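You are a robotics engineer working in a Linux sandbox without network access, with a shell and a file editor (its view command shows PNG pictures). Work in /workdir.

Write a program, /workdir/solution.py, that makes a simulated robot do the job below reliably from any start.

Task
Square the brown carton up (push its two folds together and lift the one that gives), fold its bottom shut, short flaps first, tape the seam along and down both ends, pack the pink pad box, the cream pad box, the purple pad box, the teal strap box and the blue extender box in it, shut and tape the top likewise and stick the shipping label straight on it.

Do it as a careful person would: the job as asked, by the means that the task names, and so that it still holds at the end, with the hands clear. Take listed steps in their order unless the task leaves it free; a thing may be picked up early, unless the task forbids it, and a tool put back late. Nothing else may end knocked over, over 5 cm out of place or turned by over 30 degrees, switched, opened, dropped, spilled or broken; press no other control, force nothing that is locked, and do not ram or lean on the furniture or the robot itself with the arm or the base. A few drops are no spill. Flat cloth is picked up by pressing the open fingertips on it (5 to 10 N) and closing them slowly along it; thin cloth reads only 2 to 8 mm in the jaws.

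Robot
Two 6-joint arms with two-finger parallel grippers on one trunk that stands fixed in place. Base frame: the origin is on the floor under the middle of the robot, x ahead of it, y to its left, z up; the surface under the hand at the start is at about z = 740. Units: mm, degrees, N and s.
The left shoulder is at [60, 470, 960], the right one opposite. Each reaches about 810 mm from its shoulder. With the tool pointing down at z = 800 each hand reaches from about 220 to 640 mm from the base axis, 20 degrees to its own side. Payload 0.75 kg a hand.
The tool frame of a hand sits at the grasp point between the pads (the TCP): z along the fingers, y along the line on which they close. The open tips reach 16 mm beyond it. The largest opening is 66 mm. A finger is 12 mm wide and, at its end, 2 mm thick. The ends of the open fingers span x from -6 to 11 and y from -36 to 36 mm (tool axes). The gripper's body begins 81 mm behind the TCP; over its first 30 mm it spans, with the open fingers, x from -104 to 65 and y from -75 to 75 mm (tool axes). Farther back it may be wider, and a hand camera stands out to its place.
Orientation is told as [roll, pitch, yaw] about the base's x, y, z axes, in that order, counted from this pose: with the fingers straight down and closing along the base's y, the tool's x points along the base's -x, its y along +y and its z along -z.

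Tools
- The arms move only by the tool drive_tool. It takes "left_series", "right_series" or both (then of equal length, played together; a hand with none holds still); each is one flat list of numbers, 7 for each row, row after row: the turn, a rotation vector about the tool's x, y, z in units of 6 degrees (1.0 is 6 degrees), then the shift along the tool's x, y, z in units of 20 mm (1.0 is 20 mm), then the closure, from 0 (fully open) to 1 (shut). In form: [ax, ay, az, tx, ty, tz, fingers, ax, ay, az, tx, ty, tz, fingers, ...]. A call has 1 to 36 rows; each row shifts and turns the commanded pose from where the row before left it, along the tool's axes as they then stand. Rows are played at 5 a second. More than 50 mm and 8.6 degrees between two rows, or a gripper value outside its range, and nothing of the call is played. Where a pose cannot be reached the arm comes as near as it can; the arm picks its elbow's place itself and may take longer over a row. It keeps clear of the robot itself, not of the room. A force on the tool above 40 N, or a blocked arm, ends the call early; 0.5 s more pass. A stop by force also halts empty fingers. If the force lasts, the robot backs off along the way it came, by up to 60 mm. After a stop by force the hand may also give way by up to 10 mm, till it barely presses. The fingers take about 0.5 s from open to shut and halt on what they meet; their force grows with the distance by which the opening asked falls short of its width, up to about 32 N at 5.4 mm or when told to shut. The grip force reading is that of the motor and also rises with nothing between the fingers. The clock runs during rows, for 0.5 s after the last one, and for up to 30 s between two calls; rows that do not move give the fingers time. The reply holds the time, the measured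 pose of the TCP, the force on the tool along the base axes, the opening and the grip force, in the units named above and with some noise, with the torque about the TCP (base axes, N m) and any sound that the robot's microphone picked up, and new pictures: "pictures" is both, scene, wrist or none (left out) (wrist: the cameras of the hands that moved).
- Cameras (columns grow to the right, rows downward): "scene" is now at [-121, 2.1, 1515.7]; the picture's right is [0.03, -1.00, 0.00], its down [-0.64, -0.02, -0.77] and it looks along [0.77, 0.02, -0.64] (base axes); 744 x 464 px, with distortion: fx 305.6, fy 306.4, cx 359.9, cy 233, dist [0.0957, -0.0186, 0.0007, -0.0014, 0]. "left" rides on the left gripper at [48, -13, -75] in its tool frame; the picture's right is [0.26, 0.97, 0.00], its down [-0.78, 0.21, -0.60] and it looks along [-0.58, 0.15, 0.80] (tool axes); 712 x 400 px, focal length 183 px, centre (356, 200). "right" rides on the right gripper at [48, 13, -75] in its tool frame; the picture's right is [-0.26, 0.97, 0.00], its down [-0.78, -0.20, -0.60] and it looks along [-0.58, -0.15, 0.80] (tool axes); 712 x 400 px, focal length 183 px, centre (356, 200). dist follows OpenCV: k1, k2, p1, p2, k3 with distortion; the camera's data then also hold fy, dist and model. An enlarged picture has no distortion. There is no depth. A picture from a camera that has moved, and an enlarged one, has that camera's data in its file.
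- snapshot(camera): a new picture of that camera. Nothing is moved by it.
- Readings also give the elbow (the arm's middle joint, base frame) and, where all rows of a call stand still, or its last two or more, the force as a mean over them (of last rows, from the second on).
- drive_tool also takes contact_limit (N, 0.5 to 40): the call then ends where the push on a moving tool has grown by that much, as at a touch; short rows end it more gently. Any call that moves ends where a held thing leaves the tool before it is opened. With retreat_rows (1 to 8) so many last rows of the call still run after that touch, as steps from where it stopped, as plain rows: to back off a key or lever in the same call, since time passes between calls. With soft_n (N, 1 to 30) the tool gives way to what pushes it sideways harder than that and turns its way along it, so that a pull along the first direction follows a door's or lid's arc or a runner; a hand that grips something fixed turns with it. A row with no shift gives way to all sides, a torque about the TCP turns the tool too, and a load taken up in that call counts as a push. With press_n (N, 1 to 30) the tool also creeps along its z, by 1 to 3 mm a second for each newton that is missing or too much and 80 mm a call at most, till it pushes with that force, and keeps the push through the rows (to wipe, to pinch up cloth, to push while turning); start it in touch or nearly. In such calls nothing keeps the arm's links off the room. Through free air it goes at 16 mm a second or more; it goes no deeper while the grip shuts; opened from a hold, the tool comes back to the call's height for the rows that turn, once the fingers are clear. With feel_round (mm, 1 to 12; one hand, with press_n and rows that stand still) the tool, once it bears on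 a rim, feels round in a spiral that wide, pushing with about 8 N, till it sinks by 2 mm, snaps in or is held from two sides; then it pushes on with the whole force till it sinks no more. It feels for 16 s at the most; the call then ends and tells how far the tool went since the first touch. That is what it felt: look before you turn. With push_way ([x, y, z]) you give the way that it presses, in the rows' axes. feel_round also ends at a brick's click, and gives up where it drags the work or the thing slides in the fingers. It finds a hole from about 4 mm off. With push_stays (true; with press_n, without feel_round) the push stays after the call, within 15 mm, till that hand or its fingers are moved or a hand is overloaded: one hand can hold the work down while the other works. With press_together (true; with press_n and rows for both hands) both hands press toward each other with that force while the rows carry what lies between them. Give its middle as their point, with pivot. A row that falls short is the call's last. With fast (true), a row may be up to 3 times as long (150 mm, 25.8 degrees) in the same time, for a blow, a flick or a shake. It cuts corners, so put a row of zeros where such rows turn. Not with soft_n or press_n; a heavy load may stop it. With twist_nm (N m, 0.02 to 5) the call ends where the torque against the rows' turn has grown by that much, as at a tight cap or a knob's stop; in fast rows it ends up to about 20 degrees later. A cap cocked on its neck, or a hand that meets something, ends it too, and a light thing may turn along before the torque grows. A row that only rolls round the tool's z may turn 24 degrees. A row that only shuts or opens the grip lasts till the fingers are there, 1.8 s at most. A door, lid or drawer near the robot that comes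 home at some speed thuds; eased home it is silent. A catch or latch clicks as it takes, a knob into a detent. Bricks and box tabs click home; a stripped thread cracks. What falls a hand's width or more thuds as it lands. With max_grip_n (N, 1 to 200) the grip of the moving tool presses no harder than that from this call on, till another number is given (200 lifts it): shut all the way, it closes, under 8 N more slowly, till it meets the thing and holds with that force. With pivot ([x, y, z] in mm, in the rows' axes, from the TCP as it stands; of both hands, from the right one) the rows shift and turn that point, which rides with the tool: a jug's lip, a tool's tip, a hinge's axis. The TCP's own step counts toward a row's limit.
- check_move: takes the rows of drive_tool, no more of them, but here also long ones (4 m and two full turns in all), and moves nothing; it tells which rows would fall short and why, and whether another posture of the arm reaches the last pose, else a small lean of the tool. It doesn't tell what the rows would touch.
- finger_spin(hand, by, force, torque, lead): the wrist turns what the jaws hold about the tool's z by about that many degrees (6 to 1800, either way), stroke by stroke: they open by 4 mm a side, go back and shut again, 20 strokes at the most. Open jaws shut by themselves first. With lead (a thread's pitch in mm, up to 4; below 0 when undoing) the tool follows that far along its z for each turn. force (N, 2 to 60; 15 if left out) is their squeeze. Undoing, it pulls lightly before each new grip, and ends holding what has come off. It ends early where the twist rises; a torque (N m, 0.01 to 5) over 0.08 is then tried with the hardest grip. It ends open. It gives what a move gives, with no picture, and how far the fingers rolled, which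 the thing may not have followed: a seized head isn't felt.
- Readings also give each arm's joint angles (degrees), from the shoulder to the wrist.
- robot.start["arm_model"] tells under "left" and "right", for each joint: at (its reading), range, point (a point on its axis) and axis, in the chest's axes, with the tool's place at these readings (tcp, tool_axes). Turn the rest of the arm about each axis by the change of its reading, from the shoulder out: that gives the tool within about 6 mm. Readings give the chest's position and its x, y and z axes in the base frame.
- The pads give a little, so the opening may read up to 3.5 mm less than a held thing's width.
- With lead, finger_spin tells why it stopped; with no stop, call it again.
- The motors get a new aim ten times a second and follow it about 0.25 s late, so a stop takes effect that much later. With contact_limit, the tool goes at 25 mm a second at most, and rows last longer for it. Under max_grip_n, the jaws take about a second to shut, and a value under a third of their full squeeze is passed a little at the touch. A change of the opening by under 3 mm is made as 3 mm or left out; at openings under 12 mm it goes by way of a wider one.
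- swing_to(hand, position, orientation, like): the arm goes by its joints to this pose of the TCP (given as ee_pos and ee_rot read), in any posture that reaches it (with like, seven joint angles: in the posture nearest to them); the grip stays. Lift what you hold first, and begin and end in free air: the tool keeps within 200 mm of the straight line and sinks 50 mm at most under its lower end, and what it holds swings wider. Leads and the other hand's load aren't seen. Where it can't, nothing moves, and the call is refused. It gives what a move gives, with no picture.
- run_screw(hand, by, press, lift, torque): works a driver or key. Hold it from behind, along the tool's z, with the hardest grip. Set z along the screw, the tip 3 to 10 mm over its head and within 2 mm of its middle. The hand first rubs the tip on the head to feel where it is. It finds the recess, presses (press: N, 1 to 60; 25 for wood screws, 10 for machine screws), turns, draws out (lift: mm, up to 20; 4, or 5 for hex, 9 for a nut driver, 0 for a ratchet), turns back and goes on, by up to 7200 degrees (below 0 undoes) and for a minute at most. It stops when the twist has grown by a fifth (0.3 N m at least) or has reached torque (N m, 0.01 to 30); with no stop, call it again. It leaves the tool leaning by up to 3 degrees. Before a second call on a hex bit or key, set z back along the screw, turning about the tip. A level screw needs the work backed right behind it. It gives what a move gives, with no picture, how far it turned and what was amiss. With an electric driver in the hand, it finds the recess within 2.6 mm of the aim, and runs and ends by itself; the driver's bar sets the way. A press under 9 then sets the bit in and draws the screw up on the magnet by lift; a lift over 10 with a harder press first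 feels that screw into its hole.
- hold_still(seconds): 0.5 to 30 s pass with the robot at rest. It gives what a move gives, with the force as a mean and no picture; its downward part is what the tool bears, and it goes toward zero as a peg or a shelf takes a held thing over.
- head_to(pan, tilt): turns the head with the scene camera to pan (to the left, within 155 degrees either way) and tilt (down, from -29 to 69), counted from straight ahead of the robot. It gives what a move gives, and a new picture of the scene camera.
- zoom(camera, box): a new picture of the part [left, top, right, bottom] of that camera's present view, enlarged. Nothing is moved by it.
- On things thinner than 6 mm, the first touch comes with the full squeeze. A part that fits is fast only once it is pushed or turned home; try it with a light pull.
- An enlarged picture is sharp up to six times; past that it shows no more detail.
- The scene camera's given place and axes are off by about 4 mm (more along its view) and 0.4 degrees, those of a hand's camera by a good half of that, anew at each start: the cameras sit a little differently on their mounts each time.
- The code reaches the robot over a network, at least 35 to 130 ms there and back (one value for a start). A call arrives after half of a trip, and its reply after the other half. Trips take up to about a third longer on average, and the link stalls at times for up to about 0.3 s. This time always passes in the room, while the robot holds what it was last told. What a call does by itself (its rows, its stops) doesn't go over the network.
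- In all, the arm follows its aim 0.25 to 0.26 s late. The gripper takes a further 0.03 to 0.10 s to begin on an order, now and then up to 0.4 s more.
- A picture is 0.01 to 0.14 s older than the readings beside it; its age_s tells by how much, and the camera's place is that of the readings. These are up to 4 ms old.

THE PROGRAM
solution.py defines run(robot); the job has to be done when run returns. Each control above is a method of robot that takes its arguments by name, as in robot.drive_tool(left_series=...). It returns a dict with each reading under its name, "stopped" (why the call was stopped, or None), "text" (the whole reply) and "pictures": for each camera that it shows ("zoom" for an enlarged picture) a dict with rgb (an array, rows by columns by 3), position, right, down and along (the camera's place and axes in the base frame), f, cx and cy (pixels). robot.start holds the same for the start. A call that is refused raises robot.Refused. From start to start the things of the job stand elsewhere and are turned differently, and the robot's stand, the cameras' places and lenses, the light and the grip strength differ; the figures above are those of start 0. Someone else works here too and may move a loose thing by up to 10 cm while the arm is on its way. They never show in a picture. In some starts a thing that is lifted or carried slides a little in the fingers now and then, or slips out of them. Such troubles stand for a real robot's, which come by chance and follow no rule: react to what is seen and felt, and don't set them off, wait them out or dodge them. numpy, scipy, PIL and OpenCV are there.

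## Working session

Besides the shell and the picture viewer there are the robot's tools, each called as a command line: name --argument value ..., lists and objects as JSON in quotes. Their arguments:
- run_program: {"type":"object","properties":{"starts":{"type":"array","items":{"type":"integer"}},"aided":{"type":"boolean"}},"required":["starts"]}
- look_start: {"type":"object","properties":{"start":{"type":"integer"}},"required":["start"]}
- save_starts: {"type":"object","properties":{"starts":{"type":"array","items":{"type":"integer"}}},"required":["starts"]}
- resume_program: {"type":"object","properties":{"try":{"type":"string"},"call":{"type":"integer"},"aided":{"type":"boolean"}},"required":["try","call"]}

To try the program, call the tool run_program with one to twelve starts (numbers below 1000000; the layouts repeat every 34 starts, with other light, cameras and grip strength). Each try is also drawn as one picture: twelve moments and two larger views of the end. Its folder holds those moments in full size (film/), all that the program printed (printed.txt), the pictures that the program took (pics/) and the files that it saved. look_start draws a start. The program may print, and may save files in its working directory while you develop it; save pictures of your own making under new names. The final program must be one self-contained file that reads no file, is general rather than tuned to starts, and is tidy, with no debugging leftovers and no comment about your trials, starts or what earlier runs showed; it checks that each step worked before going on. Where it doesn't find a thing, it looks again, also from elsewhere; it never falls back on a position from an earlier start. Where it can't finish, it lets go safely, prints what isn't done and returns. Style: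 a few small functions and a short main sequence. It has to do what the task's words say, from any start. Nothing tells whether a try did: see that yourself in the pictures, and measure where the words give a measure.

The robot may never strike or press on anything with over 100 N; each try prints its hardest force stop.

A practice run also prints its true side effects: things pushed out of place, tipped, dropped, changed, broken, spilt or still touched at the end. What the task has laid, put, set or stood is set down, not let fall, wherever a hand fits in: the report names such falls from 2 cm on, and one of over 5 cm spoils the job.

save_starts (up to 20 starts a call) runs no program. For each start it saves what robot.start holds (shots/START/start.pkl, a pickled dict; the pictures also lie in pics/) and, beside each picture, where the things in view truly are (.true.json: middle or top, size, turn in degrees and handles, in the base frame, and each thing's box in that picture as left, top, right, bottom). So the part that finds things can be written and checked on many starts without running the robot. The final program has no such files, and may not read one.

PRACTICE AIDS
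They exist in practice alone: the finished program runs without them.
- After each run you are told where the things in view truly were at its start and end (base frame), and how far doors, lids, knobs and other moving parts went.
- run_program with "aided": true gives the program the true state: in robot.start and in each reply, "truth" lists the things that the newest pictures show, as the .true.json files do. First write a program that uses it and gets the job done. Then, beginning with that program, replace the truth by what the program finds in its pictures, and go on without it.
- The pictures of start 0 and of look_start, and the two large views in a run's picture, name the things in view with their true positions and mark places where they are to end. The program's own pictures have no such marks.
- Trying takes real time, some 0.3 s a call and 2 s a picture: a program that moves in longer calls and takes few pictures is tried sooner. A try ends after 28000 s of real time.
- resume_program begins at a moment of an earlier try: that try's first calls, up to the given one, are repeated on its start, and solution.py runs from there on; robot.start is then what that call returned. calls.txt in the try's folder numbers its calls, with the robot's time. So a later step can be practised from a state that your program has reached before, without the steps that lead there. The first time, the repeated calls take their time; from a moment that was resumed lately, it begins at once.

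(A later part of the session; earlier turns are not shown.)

```bash
cd /workdir && wc -l dev/core.py dev/vision.py dev/plan.py dev/steps.py dev/dbg.py && cat dev/core.py
```

```text
  442 dev/core.py
  361 dev/vision.py
  324 dev/plan.py
  711 dev/steps.py
   99 dev/dbg.py
 1937 total
"""Erect a carton, tape its bottom, pack it, tape its top and label it.

Lengths are in mm, angles in degrees. A pose is (position, rotation matrix) in the base frame.
"""
from contextlib import suppress
from functools import partial

import cv2
import numpy as np
from scipy.spatial.transform import Rotation

HANDS = ("left", "right")
X, Y, Z = np.eye(3)
TABLE, FREE_AIR = 740.0, 1090.0
DOWN = np.diag([-1.0, 1.0, -1.0])
SHOULDER = {"left": np.array([60.0, 470.0, 960.0]), "right": np.array([60.0, -470.0, 960.0])}
MIRROR = {"left": np.array([-1, 1, 1, -1, 1, -1]), "right": np.ones(6)}
JOINT_RANGE = np.array([[-175, -104, 2, -175, -105, -175], [175, 70, 178, 175, 126, 175]])
STIFFNESS = np.array([160, 210, 250, 70, 70, 10])  # of the joints, N m per radian
OPEN, SHUT = 0.0, 1.0


class Failed(Exception):
    """A step of the job could not be done."""


class Refused(Failed):
    """The robot would not make a move."""


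# ---------------------------------------------------------------- geometry

def vec(*values):
    return np.array(values, float)


def norm(v):
    return float(np.linalg.norm(v))


def unit(v):
    return np.asarray(v, float) / norm(v)


def sin(deg):
    return np.sin(np.radians(deg))


def cos(deg):
    return np.cos(np.radians(deg))


def wrap(deg, period=360):
    return (deg + period / 2) % period - period / 2


def heading(v):
    return float(np.degrees(np.arctan2(v[1], v[0])))


def spin(rotvec):
    return cv2.Rodrigues(np.radians(np.asarray(rotvec, float)))[0]


def turn(axis, deg):
    return spin(unit(axis) * deg)


def rotvec(R):
    return Rotation.from_matrix(R).as_rotvec(degrees=True)


def opening(mm):
    return 1 - mm / 66


def aim(z, y):
    """Tool axes with the fingers along z, closing as nearly as possible along y."""
    z = unit(z)
    y = unit(y - np.dot(y, z) * z)
    return np.column_stack([np.cross(y, z), y, z])


def between(a, b, share):
    return a[0] + (b[0] - a[0]) * share, a[1] @ spin(rotvec(a[1].T @ b[1]) * share)


def forward(hand, q):
    R = turn(Z, q[0]) @ turn(Y, q[1])
    elbow = SHOULDER[hand] + R @ vec(60, 0, 300)
    R = R @ turn(Y, q[2])
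    wrist = elbow + 300 * R[:, 2]
    R = R @ turn(Z, q[3]) @ turn(Y, q[4]) @ turn(Z, q[5])
    return wrist + 200 * R[:, 2], R


def inverse(hand, p, R, flipped=False, reach=605.9):
    """Joint angles for a pose; where the wrist would be beyond reach, those of the stretched arm."""
    w = p - 200 * R[:, 2] - SHOULDER[hand]
    upper, fore = np.hypot(60, 300), 300.0
    d = min(norm(w), reach)
    lean = np.degrees(np.arctan2(np.hypot(w[0], w[1]), w[2]))
    shoulder = lean - np.degrees(np.arccos((upper**2 + d**2 - fore**2) / (2 * upper * d)) + np.arctan2(60, 300))
    forearm = lean + np.degrees(np.arccos((fore**2 + d**2 - upper**2) / (2 * fore * d)))
    M = (turn(Z, heading(w)) @ turn(Y, forearm)).T @ R
    roll, pitch, twist = heading(M[:, 2]), np.degrees(np.arccos(np.clip(M[2, 2], -1, 1))), heading([-M[2, 0], M[2, 1]])
    if flipped:
        roll, pitch, twist = wrap(roll + 180), -pitch, wrap(twist + 180)
    return vec(heading(w), shoulder, forearm - shoulder, roll, pitch, twist)


def shifted(hand, q, by):
    """The change of the first three joints that shifts the tool by so much."""
    return np.linalg.solve(np.column_stack([forward(hand, q + d)[0] - forward(hand, q)[0] for d in np.eye(6)[:3]]), by)


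def next_joints(hand, p, R, last):
    """Joint angles for a pose close to the last ones. Where a straight wrist would make the forearm spin, the tool stays a little turned."""
    q = min((inverse(hand, p, R, flipped, 602) for flipped in (False, True)), key=lambda q: abs(wrap(q[3] - last[3])) + 0.6 * abs(q[3]))
    q = last + wrap(q - last)
    excess = q[3] - np.clip(q[3], last[3] - 3 * abs(q[4]), last[3] + 3 * abs(q[4]))
    if excess and q[2] > 40:
        q[3:] = q[3] - excess, q[4] * cos(excess), q[5] + excess
        q[:3] += shifted(hand, q, p - forward(hand, q)[0])
    return q


def slack(hand, p, R, flipped=False):
    """Degrees left to the nearest joint limit, to the stretched elbow or to the straight wrist."""
    q = inverse(hand, p, R, flipped)
    return min((q - JOINT_RANGE[0]).min(), (JOINT_RANGE[1] - q).min(), q[2] - 20, abs(q[4]) - 5)


def ease(hand, way, flipped):
    """The least slack along straight lines through some poses."""
    poses = [between(a, b, k / 6) for a, b in zip(way, way[1:]) for k in range(6)] + [way[-1][:2]]
    jump = np.abs(np.diff([inverse(hand, *pose, flipped) for pose in poses], axis=0)).max(initial=0)
    return min(slack(hand, *pose, flipped) for pose in poses) - max(0, jump - 60)


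def comfort(hand, poses):
    """The least slack over some poses, in the posture that suits them best."""
    return max(min(slack(hand, *pose[:2], flipped) for pose in poses) for flipped in (False, True))


def rising(hand, pose, flipped):
    """Poses from this one up into the free air: straight up if the arm can do that, else with the wrist held still."""
    path = [(pose[0] + up * Z, pose[1]) for up in np.arange(0, max(1, FREE_AIR + 35 - pose[0][2]), 35)]
    if ease(hand, [path[0], path[-1]], flipped) > 8:
        return path
    q, path = inverse(hand, *pose[:2], flipped), path[:1]
    while path[-1][0][2] < FREE_AIR and len(path) < 16:
        p = path[-1][0]
        out = (p - SHOULDER[hand]) * vec(1, 1, 0)
        drift = np.clip(35 - norm(out) / 10, -16, 16) * np.interp(p[2], [900, 1100], [0.25, 1])
        step = shifted(hand, q, 32 * Z + drift * unit(out))
        q[:3] += step / max(1, np.abs(step).max() / 7)
        path.append(forward(hand, q))
    return path


# ---------------------------------------------------------------- the robot

class Arm:
    """One arm: its calibration, its last reading and the pose that it is told to hold."""

    def __init__(self, hand):
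        self.hand = hand
        self.errors = np.zeros(15)  # joint zeros, place of the base, turn and shift of the camera
        self.closure, self.sense, self.source = OPEN, np.zeros(6), None

    def update(self, reply):
        get = lambda name: np.array(reply[f"{self.hand}_{name}"], float)
        self.read = get("ee_pos"), Rotation.from_euler("xyz", get("ee_rot"), degrees=True).as_matrix() @ DOWN
        self.joints = np.delete(get("joint angles"), 2) * MIRROR[self.hand]
        self.force, self.width = get("force"), float(get("gripper_width"))
        self.flipped = self.joints[4] < 0

    def corrected(self, read, joints, errors):
        (p0, R0), (p1, R1) = forward(self.hand, joints), forward(self.hand, joints + errors[:6])
        return read[0] + p1 - p0 + errors[6:9], R1 @ R0.T @ read[1]

    @property
    def pose(self):
        return self.corrected(self.read, self.joints, self.errors)

    def rest(self):
        """Takes the measured pose as the commanded one, as the robot does after a stop."""
        self.told, self.goal, self.aimed, self.trim, self.load = self.read, self.pose, self.joints, np.zeros(6), 0

    @property
    def miss(self):
        """The shift and the turn that would take the tool to its goal."""
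        return np.r_[self.goal[0] - self.pose[0], rotvec(self.goal[1] @ self.pose[1].T)]

    def order(self, p, R, near):
        """What to ask for, against zero errors, sag and friction, so that the tool truly gets to (p, R) in a posture near that one."""
        q = next_joints(self.hand, p + self.trim[:3] - self.errors[6:9], spin(self.trim[3:]) @ R, near + self.errors[:6]) - self.errors[:6]
        q = np.clip(q, *(JOINT_RANGE + [[2, 2, 14, 2, 1.5, 2], [-2] * 6]))
        heights = np.array([at[2] + vec(-100, 16) * axes[2, 2] for at, axes in (forward(self.hand, q + d) for d in np.eye(7, 6))])
        to_mass, to_tips = (heights[6] - heights[:6]).T / np.radians(1000)
        q += np.degrees(self.load * to_tips / STIFFNESS)
        self.sense = np.clip(self.sense + (q - self.aimed) / 0.15, -1, 1)
        self.goal, self.aimed = (p, R), q
        sag = vec(0, 3, 0, 3.3, 3.3, 0) * to_mass + vec(0, -0.2, 0.5, 0, 0, 0)
        friction = vec(0.2, 0.35 + 1.25 * abs(to_mass[1]), 0.45, 0.18, 0.2, 0.2)
        return forward(self.hand, q - sag + friction * self.sense)


class Rig:
    """Moves the arms to true poses in the base frame and takes calibrated pictures."""

    def __init__(self, robot):
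        self.robot = robot
        self.arms = {hand: Arm(hand) for hand in HANDS}
        self.left, self.right = self.arms.values()
        self.scene_errors = np.zeros(6)
        self.white, self.places, self.attempt = {}, {}, 0
        self.scene = self.edge = self.gun_home = self.work_place = None
        for arm in self.arms.values():
            arm.update(robot.start)
            arm.rest()

    def call(self, name, **args):
        try:
            reply = getattr(self.robot, name)(**args)
        except self.robot.Refused as refusal:
            raise Refused(str(refusal)) from None
        if "left_ee_pos" in reply:
            for arm in self.arms.values():
                arm.update(reply)
        return reply

    def drive(self, arms, name, **args):
        """Makes a call that moves these arms, and fails if they did not get through it. Returns the sounds heard."""
        try:
            reply = self.call(name, **args)
            if reply["stopped"] or "out of reach" in reply["text"]:
                raise Failed(f"a move was cut short: {reply['stopped'] or 'out of reach'}")
        except Failed:
            for arm in arms:
                arm.rest()
            raise
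        return [word for line in reply["text"].splitlines() if line.startswith("heard:") for word in line.replace(",", " ").split()[1:]]

    def swing(self, arm, p, R, flips=(False,)):
        """Takes the arm by its joints to a pose, in the nearest of these postures, arching over the lower of the two ends."""
        start = arm.joints
        end = min((inverse(arm.hand, p, R, flipped) for flipped in flips), key=lambda q: norm(q - start))
        legs = int(np.abs(end - start).max() // (65 if start[4] * end[4] > 0 else 35)) + 1
        shares, done, floor = np.linspace(0, 1, legs + 1)[1:].tolist(), 0.0, min(arm.pose[0][2], p[2])
        arm.trim = np.zeros(6)
        while shares:
            q = start + (end - start) * shares[0]
            while shares[0] < 1 and forward(arm.hand, q)[0][2] < floor and q[1] > JOINT_RANGE[0, 1] + 10:
                q[1] -= 3
            arm.told = arm.order(*forward(arm.hand, q), q - arm.errors[:6])
            like = np.insert(q * MIRROR[arm.hand], 2, 0)
            angles = Rotation.from_matrix(arm.told[1] @ DOWN).as_euler("xyz", degrees=True)
            try:
                self.drive([arm], "swing_to", hand=arm.hand, position=arm.told[0].tolist(), orientation=angles.tolist(), like=like.tolist())
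                done = shares.pop(0)
            except Refused:
                if (shares[0] - done) * legs < 0.2:
                    raise
                shares.insert(0, (done + shares[0]) / 2)

    def play(self, paths, **options):
        """Plays one pose a row for each arm in paths. Returns the sounds heard."""
        count, heard = max(map(len, paths.values())), []
        for first in range(0, count, 36):
            series = {}
            for arm, path in paths.items():
                rows = series[f"{arm.hand}_series"] = []
                for i in range(first, min(count, first + 36)):
                    p, R, *closure = path[min(i, len(path) - 1)]
                    arm.closure = closure[0] if closure else arm.closure
                    p, R = arm.order(p, R, arm.aimed)
                    shift, twist = arm.told[1].T @ (p - arm.told[0]), rotvec(arm.told[1].T @ R)
                    shift, twist = shift / max(1, norm(shift) / 49.5), twist / max(1, norm(twist) / 8.5)
                    arm.told = arm.told[0] + arm.told[1] @ shift, arm.told[1] @ spin(twist)
                    rows += [*(twist / 6).tolist(), *(shift / 20).tolist(), float(arm.closure)]
            heard += self.drive(paths, "drive_tool", **series, **options)
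        return heard

    def move(self, ways, step=40, **options):
        """Takes each arm along straight lines through its list of poses, all in time with each other."""
        paths = {arm: [arm.goal] for arm in ways}
        for leg in range(max(map(len, ways.values()))):
            ends = {arm: way[min(leg, len(way) - 1)] for arm, way in ways.items()}
            starts = {arm: path[-1] for arm, path in paths.items()}
            rows = max(max(norm(ends[a][0] - starts[a][0]) / step, norm(rotvec(starts[a][1].T @ ends[a][1])) / 7.5) for a in ways)
            rows = max(1, int(np.ceil(rows)))
            for arm, end in ends.items():
                paths[arm] += [(*between(starts[arm], end, (i + 1) / rows), *end[2:]) for i in range(rows)]
        return self.play({arm: path[1:] for arm, path in paths.items()}, **options)

    def go(self, arm, *way, **options):
        return self.move({arm: way}, **options)

    def shift(self, arm, by, **options):
        return self.go(arm, (arm.goal[0] + by, arm.goal[1]), **options)

    def leave(self, *arms):
        """Lifts the arms into the free air."""
        paths = {arm: rising(arm.hand, arm.goal, arm.flipped)[1:] for arm in arms if arm.goal[0][2] < FREE_AIR}
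        if paths:
            self.play(paths)

    def enter(self, ways, flips=(False, True)):
        """Brings each arm from above to the first of its poses, in that one of these postures that suits them all."""
        self.leave(*ways)
        paths = {}
        for arm, way in ways.items():
            flipped = max(flips, key=partial(ease, arm.hand, way))
            paths[arm] = [(*pose, *way[0][2:]) for pose in rising(arm.hand, way[0], flipped)[::-1]]
            self.swing(arm, *paths[arm][0][:2], [flipped])
        return self.play(paths)

    def settle(self, *arms, within=1.5, tries=3, ways=1):
        """Trims the command till the soft joints have truly brought each tool to its goal, in these ways of the six."""
        for _ in range(tries):
            off = [arm for arm in arms if norm(arm.miss * ways) > within]
            if not off:
                break
            for arm in off:
                arm.trim = np.clip(arm.trim + 0.8 * arm.miss * ways, -20, 20)
            self.play({arm: [arm.goal] * 2 for arm in off})

    def press_in(self, poses, depths, lag):
        """Takes arms through poses(depth), depth by depth, till they trail by lag in all or meet a firm push. Returns that depth."""
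        for depth in depths:
            self.move({arm: [pose] for arm, pose in poses(depth).items()}, step=5)
            ways = {arm: unit(pose[0] - arm.goal[0]) for arm, pose in poses(depth + 1).items()}
            note(f"   press {depth}", [(round(arm.miss[:3] @ way), round(norm(arm.force))) for arm, way in ways.items()])
            if sum(arm.miss[:3] @ way for arm, way in ways.items()) > lag or max(norm(arm.force) for arm in ways) > 31:
                break
        return depth

    def bear(self, arm, load):
        """Presses the fingertips straight down with so many newtons, by bending each soft joint as far as that takes."""
        for arm.load in np.linspace(arm.load, load, 3)[1:]:
            self.play({arm: [arm.goal] * 2})

    def grip(self, arm, closure, **options):
        """Moves the fingers. A stop by force halts them but eases the arm, so they get a second go."""
        with suppress(Failed):
            return self.play({arm: [(*arm.goal, closure)] * 3}, **options)
        self.play({arm: [(*arm.goal, closure)] * 3}, **options)

    def take(self, arm, source, force=200):
        """Grips a thing that can be set down again at the pose source."""
        arm.source = source
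        self.grip(arm, SHUT, max_grip_n=force)

    def release(self, arm, width):
        arm.source = None
        self.grip(arm, opening(width), max_grip_n=200)

    def look_ahead(self):
        self.scene = View(self, "scene", self.call("head_to", pan=0, tilt=45)["pictures"]["scene"])

    def snap(self, camera):
        return View(self, camera, self.call("snapshot", camera=camera)["pictures"][camera])

    def zoom(self, points, view=None, margin=0.12):
        """An enlarged picture of the part of a camera's view that holds these points."""
        view = view or self.scene
        pixels, size = view.project(points), np.array(view.rgb.shape[1::-1])
        middle, span = (pixels.max(0) + pixels.min(0)) / 2, np.ptp(pixels, axis=0)
        half = size / 2 * np.clip((span / size).max() * (1 + 2 * margin), 1 / 6, 0.9)
        middle = np.clip(middle, half, size - half)
        box = [int(round(c)) for c in (*(middle - half), *(middle + half))]
        return View(self, view.camera, self.call("zoom", camera=view.camera, box=box)["pictures"]["zoom"])


# ---------------------------------------------------------------- pictures

class View:
    """A picture, with its colours balanced and its camera put where it truly is."""

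    def __init__(self, rig, camera, picture):
        self.camera, self.rgb = camera, picture["rgb"]
        self.focal = vec(picture["f"], picture.get("fy", picture["f"]))
        self.centre = vec(picture["cx"], picture["cy"]) - 0.5
        self.dist = np.array(picture.get("dist", np.zeros(5)), float)
        axes = np.column_stack([picture["right"], picture["down"], picture["along"]])
        self.given = np.array(picture["position"], float), Rotation.from_matrix(axes).as_matrix()
        self.arm = rig.arms.get(camera)
        if self.arm:
            self.read, self.joints = self.arm.read, self.arm.joints
        self.place(self.arm.errors if self.arm else rig.scene_errors)
        if camera not in rig.white:
            rig.white[camera] = white_of(self.rgb)
        self.colour = cv2.GaussianBlur(self.rgb.astype(np.float32), (0, 0), 0.8) / rig.white[camera]

    def place(self, errors):
        p, R = self.given
        if self.arm:
            self.tool = self.arm.corrected(self.read, self.joints, errors)
            carry = self.tool[1] @ self.read[1].T
            p, R = self.tool[0] + carry @ (p - self.read[0]), carry @ R
        self.eye, self.axes = p + R @ errors[-3:], R @ spin(errors[-6:-3])

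    def project(self, points):
        local = (np.reshape(points, (-1, 3)) - self.eye) @ self.axes
        xy = local[:, :2] / np.maximum(local[:, 2:], 1.0)
        r2 = np.minimum((xy**2).sum(1, keepdims=True), 3.0)
        return self.centre + self.focal * xy * (1 + self.dist[0] * r2 + self.dist[1] * r2**2)

    def onto(self, pixels, z):
        """The points at height z that these pixels show."""
        xy = seen = (np.reshape(pixels, (-1, 2)) - self.centre) / self.focal
        for _ in range(6):
            r2 = (xy**2).sum(1, keepdims=True)
            xy = seen / (1 + self.dist[0] * r2 + self.dist[1] * r2**2)
        rays = np.c_[xy, np.ones(len(xy))] @ self.axes.T
        return self.eye + rays * (z - self.eye[2]) / np.minimum(rays[:, 2:], -1e-3)

    def sample(self, image, pixels):
        """Values of an image at these pixels; not a number outside it."""
        maps = np.reshape(pixels, (-1, np.shape(pixels)[-2], 2)).astype(np.float32)
        values = cv2.remap(image, maps[..., 0], maps[..., 1], cv2.INTER_LINEAR, borderValue=(np.nan,) * 3)
        return values.reshape(np.shape(pixels)[:-1] + image.shape[2:])


def white_of(rgb):
    """The camera's colour cast, from the grey room that fills most of a wide picture."""
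    pixels = cv2.blur(rgb.astype(np.float32), (5, 5)).reshape(-1, 3) + 1
    pixels = pixels[(pixels.mean(1) > np.percentile(pixels.mean(1), 50)) & (pixels.max(1) < 250)]
    tint = np.log(pixels / pixels[:, 1:2])
    grey = np.median(tint, axis=0)
    for reach in (0.2, 0.1, 0.05):
        near = np.abs(tint - grey).max(1) < reach
        grey = np.median(tint[near], axis=0) if near.any() else grey
    return (np.exp(grey) * np.median(pixels[near, 1] if near.any() else pixels[:, 1])).astype(np.float32)


def tints(colour):
    """Brightness, red against blue, and green against both."""
    r, g, b = np.moveaxis(np.log(np.maximum(colour, 0) + 0.02), -1, 0)
    return colour.max(-1), r - b, g - (r + b) / 2
```

```bash
cd /workdir && sed -n 1,400p dev/steps.py
```

```text
# ---------------------------------------------------------------- handling the carton

def still_there(rig, name):
    """Looks once more just before a thing is touched, and fails if it now shows up elsewhere."""
    place = rig.places[name]
    seen, quality = locate(rig.zoom(surroundings(name, place, 110), margin=0), name, place, 110)
    if quality > SURE and apart(seen, place) > 10:
        raise Failed(f"the {name} has been moved")


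def look_closely(rig, arm, name, place, grasp, back, solids=None, **options):
    """Brings a hand to so far behind its pose grasp(place), and finds the thing anew with its camera."""
    p, R = grasp(place)
    rig.enter({arm: [(p - back * R[:, 2], R, OPEN), (p, R)]}, **options)
    seen, quality = locate(rig.snap(arm.hand), name, place, 25, 8, solids)
    note("  seen", place, seen, thing(rig, name))
    if quality < SURE or apart(seen, place) > 25:
        raise Failed(f"the {name} has been moved")
    return seen


def tips(arm):
    return arm.pose[0] + 16 * arm.pose[1][:, 2]


def both(rig, *poses):
    """The ways of both arms through poses that are given as functions of the hand."""
    return {arm: [pose(hand) for pose in poses] for hand, arm in rig.arms.items()}


def slide_flat_carton(rig):
    """Slides the flat carton under the fingertips to where both hands get at its folds."""
    on = lambda place, up: lambda hand: on_flat(hand, place, up)
    flat = find(rig, "flat carton")
    goal = squaring_place(rig, flat)
    for _ in range(3):
        if apart(flat, goal) < 9:
            break
        rig.enter(both(rig, on(flat, 40), on(goal, 0)))
        still_there(rig, "flat carton")
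        rig.move(both(rig, *(on(place, -5) for place in np.linspace(flat, goal, 6))), step=10)
        rig.show("  slid " + state(rig))
        rig.settle(rig.left, rig.right, within=3, ways=vec(1, 1, 0, 0, 0, 0))
        rig.show("  slid " + state(rig))
        rig.left.trim = rig.right.trim = np.zeros(6)
        rig.move(both(rig, on(goal, -5), on(goal, 50)), step=15)
        park(rig, *HANDS)
        flat = find(rig, "flat carton")
    return flat


def part_folds(rig, flat):
    """Feels for the table at both folds, pushes these together and lifts the right one. Returns where the carton then lies."""
    left, right, along = rig.left, rig.right, frame(flat)[1][:, 0]
    up, lag = ((2, 23), (0, 23), (3.5, 20), (-1.5, 27), (2, 28))[rig.attempt]
    beside = at_fold(flat, 2, -16)
    still_there(rig, "flat carton")
    rig.move({left: [behind_fold(flat, 2, 0, 10)], right: [raised(beside, 5)]}, step=5)
    rig.settle(left, right, tries=2)
    rig.press_in(lambda depth: {left: behind_fold(flat, 2, 0, -depth)}, range(-2, 9, 2), 5)
    rig.press_in(lambda depth: {right: raised(beside, -depth)}, range(4, 15, 2), 4)
    up += right.pose[0][2] - beside[0][2]
    rig.show(f"  stands {up:.1f}")
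    lifted = lambda angle, press: raised(at_fold(flat, angle, press), up)
    rig.go(right, lifted(2, -16))
    press = rig.press_in(lambda depth: {right: lifted(2, depth)}, range(0, 58, 3), lag)
    shift = (tips(right) - frame(flat)[0]) @ along - 203
    rig.show(f"squeezed {press} {shift:.1f} " + state(rig))
    flat = flat + shift * along
    way = [lifted(angle, np.interp(angle, [8, 25, 40], [press + shift, 4, 0])) for angle in (*range(3, 10), *np.arange(10, 51, 2.5))]
    rig.play({right: way})
    with suppress(Failed):
        if find_opened(rig, flat)[1] > 25:
            return flat
    rig.play({right: [at_fold(flat, angle, 0) for angle in range(48, 3, -4)]})
    raise Failed("the carton has not opened")


def raise_walls(rig, flat, angle, slide):
    """Lifts the right fold from this angle on, and leans the walls over till their creases keep them upright."""
    left, right, along = rig.left, rig.right, frame(flat)[1][:, 0]
    rig.enter({left: [behind_fold(flat, angle, 0, 50), behind_fold(flat, angle), behind_fold(flat, 90, slide)],
               right: [raised(at_fold(flat, angle, -16), 50), *(at_fold(flat, a, 0, slide * (a > 50)) for a in (angle, 90, 135))]})
    rig.move({left: [behind_fold(flat, angle, 0, 22)], right: [raised(at_fold(flat, angle, -16), 16)]}, step=20)
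    rig.settle(left, right)
    if angle < 8:
        pushed = part_folds(rig, flat)
        flat, slide = pushed, slide + (flat - pushed) @ along
    else:
        rig.move({left: [behind_fold(flat, angle, 0, 2)], right: [at_fold(flat, angle, -16)]}, step=5)
        rig.go(right, *(at_fold(flat, a, np.interp(a, [25, 40], [8, 0])) for a in np.linspace(angle, max(angle, 50), 12)), step=6)
    angles = np.linspace(max(angle, 50), 90, 24)
    shares = np.interp(angles, [50, 76], [0, 1])
    rig.play({left: [behind_fold(flat, a, slide * s + 4 * min(1, 5 * s), min(12, 120 * s)) for a, s in zip(angles, shares)],
              right: [at_fold(flat, a, 0, slide * s) for a, s in zip([*angles, 92, 94], [*shares, 1, 1])]})
    rig.show(f"  upright {state(rig)}")
    press = rig.press_in(lambda depth: {right: at_fold(flat, 95, depth, slide)}, range(2, 15, 2), 8)
    rig.shift(left, 120 * Z - 60 * along)
    rig.leave(left)
    rig.play({right: [at_fold(flat, a, press, slide) for a in range(98, 138, 3)]})
    rig.show(f"  over {state(rig)}", right)
    rig.call("hold_still", seconds=8)
    rig.play({right: [at_fold(flat, a, np.interp(a, [80, 92, 98], [-9, 0, press]), slide) for a in range(137, 79, -3)]})
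    rig.shift(right, 50 * Z + 50 * along)


def square_up(rig):
    """Raises the walls, from wherever they are, unless they stand square."""
    def look():
        park(rig, *HANDS)
        rig.places["carton"], angle = find_opened(rig, rig.places.get("carton", rig.places["flat carton"]))
        return rig.places["carton"], angle

    place, angle = look()
    if angle < 8:
        rig.places["flat carton"] = place
        raise_walls(rig, slide_flat_carton(rig), 2, SLIDE)
    elif abs(angle - 90) > 7:
        raise_walls(rig, place + turn(Z, place[2]) @ X * 85 * (1 - cos(angle)), min(angle, 88), SLIDE * (angle < 50) / 2)
    if abs(look()[1] - 90) > 7:
        raise Failed("the carton does not stay square")


def true_up(rig, place):
    """Shifts the clasping hands past each other till the carton, which stands on its open flaps, has no skew."""
    shape = lambda v: placed([solid + np.outer(solid[:, 1], X) * sin(v[3]) for solid in carton(FLAP, FLAP)], *v[:3])
    for _ in range(4):
        target = Target(rig.zoom(np.vstack(shape([*place, 0]))), "card")
        (*place, skew), match = fit([target], shape, [*place, 0], [10, 10, 5, 5], (25, 15, 8, 4))
        note(f"  skew {vec(*place, skew)} {match} {state(rig)}")
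        if abs(skew) < 1.2:
            break
        across = turn(Z, place[2]) @ Y * LONG * sin(np.clip(skew, -6, 6))
        rig.move({arm: [(arm.goal[0] + across * side, arm.goal[1])] for arm, side in ((rig.left, 1), (rig.right, -1))}, step=3)


def carry(rig, name, end, heights, touch, angles):
    """Clasps the carton by its end walls and sets it down at the place end, rolling it away from the robot between two angles.

    heights are those of its walls' middle at 0 and at 90 degrees; touch is where it is held at 0, from that middle.
    """
    start = find(rig, name, rig.places["carton"])

    def held(share, lift, gap):
        angle = np.interp(share, [0, 1], angles)
        height = heights[0] * cos(angle) + heights[1] * sin(angle) + lift
        middle, R = frame(start + (end - start) * min(1, 2 * share), TABLE + height)
        return {arm: clasp(arm.hand, middle + R @ turn(X, -angle) @ touch, R, 90 - angle, gap) for arm in rig.arms.values()}

    each = lambda *rows: {arm: [row[arm] for row in rows] for arm in rig.arms.values()}
    rig.enter(each(held(0, 0, 25), *(held(share, 25, -8) for share in np.linspace(0, 1, 5)), held(1, 0, 8)))
    still_there(rig, name)
    rig.settle(rig.left, rig.right, within=3)
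    gap = -rig.press_in(lambda depth: held(0, 0, -depth), range(0, 17, 2), 15)
    steps = [(0, 8), (0, 16), *((share, 25) for share in np.linspace(0, 1, 25)), *((1, lift) for lift in (15, 10, 6, 3, 0, -2))]
    rig.play(each(*(held(*step, gap) for step in steps)))
    rig.places["carton"] = end
    rig.show(f"  down {state(rig)}")
    if name in ("lying carton", "carton with its bottom open"):
        true_up(rig, end)
    back = lambda arm, by, up: (arm.goal[0] - own_end(arm.hand, frame(end)[1]) @ X * (by - gap) + up * Z, arm.goal[1])
    rig.move({arm: [back(arm, 8, 0), back(arm, 20, 35)] for arm in rig.arms.values()}, step=5)
    park(rig, *HANDS)


def tumble(rig, before, after, end, heights, touch):
    """Rolls the carton onto its next side and to the place end, unless it lies on that side already."""
    rolled = lambda: recognise(rig, (before, after), rig.places["carton"], 150) == after
    rig.work_place = end
    if not rolled():
        carry(rig, before, end, heights, touch, (0, 90))
        if not rolled():
            raise Failed("the carton has not rolled over")


def strayed(rig, side, creep=0):
    """Whether the carton, once it has crept so far, stands where it is hard to tape."""
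    place = rig.places["carton"] + creep
    hard = min(taping_margins(rig, place, UNDER[side] + 2 * DEEP)) < -8
    return rig.attempt < 4 and (hard or apart(place, rig.work_place + CREEP) > 32)


def keep_in_reach(rig, side):
    """Finds the carton that has this side up, and lifts it back to the work place if it has strayed. Returns the state of its flaps."""
    def look():
        name = recognise(rig, [f"carton with its {side} {state}" for state in ("open", "loose", "shut")], rig.places["carton"])
        rig.places["carton"] = find(rig, name, rig.places["carton"])
        return name

    name = look()
    creep = CREEP * ("open" in name)
    if strayed(rig, side, creep):
        carry(rig, name, rig.work_place + CREEP - creep, (0, UNDER[side] + DEEP), vec(0, -34 * (side == "top"), 55), (90, 90))
        name = look()
    return name.split()[-1]


def turn_bottom_up(rig):
    tumble(rig, "lying carton", "carton with its bottom open", bottom_up_place(rig), (WIDE, DEEP + FLAP), 55 * Z)


# ---------------------------------------------------------------- folding and taping

def pinch_long_flaps(rig, rim, R):
    """Folds in the short flaps, then takes the long ones low down, which keeps the short ones under, and starts them."""
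    short = lambda angle: lambda hand: short_flap(hand, rim, R, angle)
    long = lambda angle, up, *closure: lambda hand: long_flap(hand, rim, R, angle, 40, up, *closure)
    rig.play(both(rig, *map(short, range(-20, 106, 8))))
    rig.call("hold_still", seconds=5)
    note("  short " + state(rig))
    rig.move(both(rig, short(30), lambda hand: raised(short(30)(hand), 70), long(0, 110, OPEN), long(0, 50)), step=20)
    rig.move(both(rig, long(0, 50, opening(16)), long(0, 0)), step=8)
    rig.settle(rig.left, rig.right, within=2.5)
    rig.play(both(rig, *[long(0, 0, SHUT)] * 3, *(long(angle, 0) for angle in range(0, 51, 5))))
    rig.call("hold_still", seconds=2)
    note("  rolled " + state(rig))


def leave_long_flap(rig, arm, rim, R, inward):
    """Lets a long flap spring back and draws the fingers off it. The hand moves inward, which frees its tip from the crease."""
    rig.go(arm, long_flap(arm.hand, rim, R, 24, 40, 3))
    at = partial(long_flap, arm.hand, rim + inward * own_end(arm.hand, R)[:, 1], R)
    arm.trim = np.zeros(6)
    rig.go(arm, at(24, 40, 8, opening(30)), step=3)
    rig.show("  L open " + state(rig), arm)
    rig.go(arm, at(22, 35, 45), step=10)
    rig.show("  L up " + state(rig), arm)
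    rig.go(arm, at(22, -35, 80), step=15)


def find_rim(rig, side, state, *args, **options):
    """The middle of the carton's rim and its axes, with this side up and its flaps in this state."""
    place = rig.places["carton"] = find(rig, f"carton with its {side} {state}", rig.places["carton"], *args, **options)
    return frame(place, TABLE + UNDER[side] + 2 * DEEP)


def push_far_flap(rig, rim, R):
    """Lays the far flap flat with the right hand, which stays on it and so holds the carton."""
    right = rig.right
    rig.go(right, raised(far_flap(rim, R, 5), 60), far_flap(rim, R, 5), step=20)
    note("  behind " + state(rig))
    rig.go(right, *(far_flap(rim, R, angle) for angle in range(12, 91, 6)), step=7)
    rig.press_in(lambda depth: {right: far_flap(rim, R, 90, depth)}, range(5, 24, 3), 11)
    note("  far " + state(rig))


def push_near_flap(rig, rim, R):
    """Lays the near flap flat with the left hand, which takes both long flaps over from the right one."""
    left = rig.left
    rig.grip(left, OPEN)
    rig.go(left, near_flap(rim, R, 10), step=15)
    note("  round " + state(rig))
    rig.go(left, *(near_flap(rim, R, angle) for angle in range(18, 91, 6)), step=7)
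    rig.bear(left, HOLD)
    rig.shift(rig.right, 60 * Z)
    park(rig, "right")


def fold_flaps(rig, side):
    """Folds the short flaps in, then the long ones, and leaves the left hand on these."""
    left, right = rig.left, rig.right
    rim, R = find_rim(rig, side, "open")
    ways = {arm: [*(short_flap(arm.hand, rim, R, a) for a in (-25, 105)),
                  *(long_flap(arm.hand, rim, R, a, 40, up) for a, up in ((0, 110), (0, 0), (50, 0)))] for arm in (left, right)}
    ways[right] += [far_flap(rim, R, 0), far_flap(rim, R, 90)]
    rig.enter(ways)
    still_there(rig, f"carton with its {side} open")
    pinch_long_flaps(rig, rim, R)
    leave_long_flap(rig, right, rim, R, 10)
    rig.shift(right, 45 * Z)
    push_far_flap(rig, rim, R)
    leave_long_flap(rig, left, rim, R, 3)
    rim, R = find_rim(rig, side, "ajar", 50, 16, free=())
    rig.swing(left, *near_flap(rim, R, 10, -35)[:2], (False, True))
    push_near_flap(rig, rim, R)


def fold_again(rig, rim, R):
    """Pushes down long flaps that have sprung back, and leaves the left hand on them."""
    rig.enter({rig.right: [raised(far_flap(rim, R, 5), 60), far_flap(rim, R, 5), far_flap(rim, R, 90)],
               rig.left: [near_flap(rim, R, 10, -35), near_flap(rim, R, 10), near_flap(rim, R, 90)]})
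    push_far_flap(rig, rim, R)
    push_near_flap(rig, rim, R)


def held_gun(arm, grip):
    """The pose of the gun in this hand."""
    p, R = arm.pose
    return p - R @ grip[1].T @ grip[0], R @ grip[1].T


def measure_grip(rig, grip):
    """How the gun truly sits in the right hand. It may have slid along its handle and swung about the pads."""
    def slipped(v):
        return grip[0] + v[:3], grip[1] @ spin(v[3:])

    if not 12 < rig.right.width < 30:
        raise Failed("the tape gun is not in the hand")
    shape = lambda v: moved(whole_gun(), *held_gun(rig.right, slipped(v)))
    target = Target(rig.zoom(np.vstack(shape(np.zeros(6))), margin=0.25), "tape")
    found = []
    for slide, _, pivot in sorted(block((0, -14, -28, 12), (0,), (0, 8, -8, 18, 30, 45)), key=norm):
        values, (match,) = fit([target], shape, vec(slide, 0, 0, 0, pivot, 0), [4, 2, 2, 2, 8, 4], (45, 30, 15, 8, 4))
        found.append((match, values))
        if match > 0.55:
            break
    match, values = max(found, key=lambda trial: trial[0])
    note(f"  grip {values} {match:.2f} n {len(found)}", gunlog(rig, grip=slipped(values)))
    return slipped(values) if match > 0.3 else grip


def take_gun(rig):
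    """Picks up the tape gun by its handle. Returns how it sits in the hand."""
    right = rig.right
    place = look_closely(rig, right, "tape gun", find(rig, "tape gun", free=("right",)), on_gun, 170, flips=(False,))
    pose = on_gun(place)
    rig.go(right, (*raised(pose, 70), opening(46)), raised(pose, 40), step=15)
    rig.settle(right)
    rig.go(right, pose, step=8)
    rig.settle(right)
    note("  at gun", gunlog(rig))
    rig.take(right, on_gun(place, GUN_HUNG))
    rig.gun_home = place if rig.gun_home is None else rig.gun_home
    rig.go(right, raised(pose, 40), step=5)
    rig.go(right, raised(pose, 260), step=15)
    return measure_grip(rig, GUN_GRIP)


def roll_gun(rig, rim, R, grip, *stops, twist=0):
    """Takes the roller through these stops, steering it back onto the seam at each. Returns the sounds heard.

    The hand is twisted about its fingers by twist, which presses the roller on a wall as the jaws give.
    """
    right, heard = rig.right, []
    for at in stops:
        try:
            heard += rig.go(right, gun_on(rim, R, *at, (grip[0], grip[1] @ turn(Z, twist))), step=5)
        except Failed:
            if right.width < 12:
                raise
        astray = right.miss.reshape(2, 3) @ R * [[0, 1, 0], [1, 0, 1]]
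        right.trim = np.clip(right.trim + 0.7 * (astray @ R.T).ravel(), -15, 15)
        note(f"  roll {vec(*at).round()}", gunlog(rig, rim, R, grip))
    return heard


def watch_roller(rig, grip):
    """The grip, allowing for how far the gun has swung sideways in the jaws: the roller's black end shows it."""
    origin, axes = held_gun(rig.right, grip)
    end = origin + axes @ (ROLLER + 29 * Z)
    disc, guess = arc(0, 0, 12.5, range(0, 360, 30), (0,)) @ axes.T + (end[2] - TABLE) * Z, end * vec(1, 1, 0)
    place, quality = locate(rig.zoom(end + block((-60, 60), (-60, 60), (0,))), "roller", guess, 30, 0, [disc])
    aside = (place - guess)[:2] @ axes[:2, 2] * (quality > SURE)
    note(f"  aside {-aside:.0f} q {quality:.2f}")
    return grip[0], turn(Y, np.degrees(aside / 180)) @ grip[1]


def follow(rig, side):
    """The rim of the carton whose flaps are held shut, from what the hands leave in sight of their edges."""
    height = UNDER[side] + 2 * DEEP
    lid = lambda place: placed(cuboid(2 * LONG, 2 * WIDE, 1, height), *place)
    target = Target(rig.zoom(lid(rig.places["carton"])[0], margin=0.25), "card")
    place, (match,) = fit([target], lid, rig.places["carton"], [10, 10, 4], (45, 25, 12, 6, 4))
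    note(f"  follow {place} {match:.2f}", thing(rig, "inside top"))
    if match > 0.2:
        rig.places["carton"] = place
    return frame(rig.places["carton"], TABLE + height)


def hold_beyond_seam(rig, rim, R):
    """Moves the left hand out of the gun's way, and lets it bear on the carton again."""
    left, pose = rig.left, beyond_seam(rim, R)
    rig.bear(left, 0)
    rig.shift(left, 50 * Z)
    rig.swing(left, *raised(pose, 50)[:2], (False, True))
    rig.go(left, raised(pose, 8), step=15)
    rig.go(left, pose, step=4)
    with suppress(Failed):
        rig.bear(left, HOLD)
    rig.show("  bears " + state(rig), left)


def tape_right_end(rig, rim, R, grip):
    """Presses the roller on the right wall till the tape takes, and rolls it up and over the rim."""
    roll = partial(roll_gun, rig, rim, R, grip)
    roll((LONG + 25, -28, 9))
    with suppress(Failed):
        rig.settle(rig.right)
    twist = next((twist for twist in range(0, 22, 3) if "rip" in roll((LONG, -28, 9), twist=twist)), None)
    if twist is None:
        roll((LONG + 25, -28, 9))
        raise Failed("the tape does not take")
    for height, more in (-17, 1), (-9, 1), (-11, 3), (-11, 3), (-9, 3):
        twist = min(24, twist + more)
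        if "rip" in roll((LONG - 3, height, 9), twist=twist):
            break
    roll((LONG - 3, -6, 9), twist=twist)
    roll((LONG - 4, -4, 10), (LONG + 5, 6, 12), (LONG - 4, 22, 14))
```

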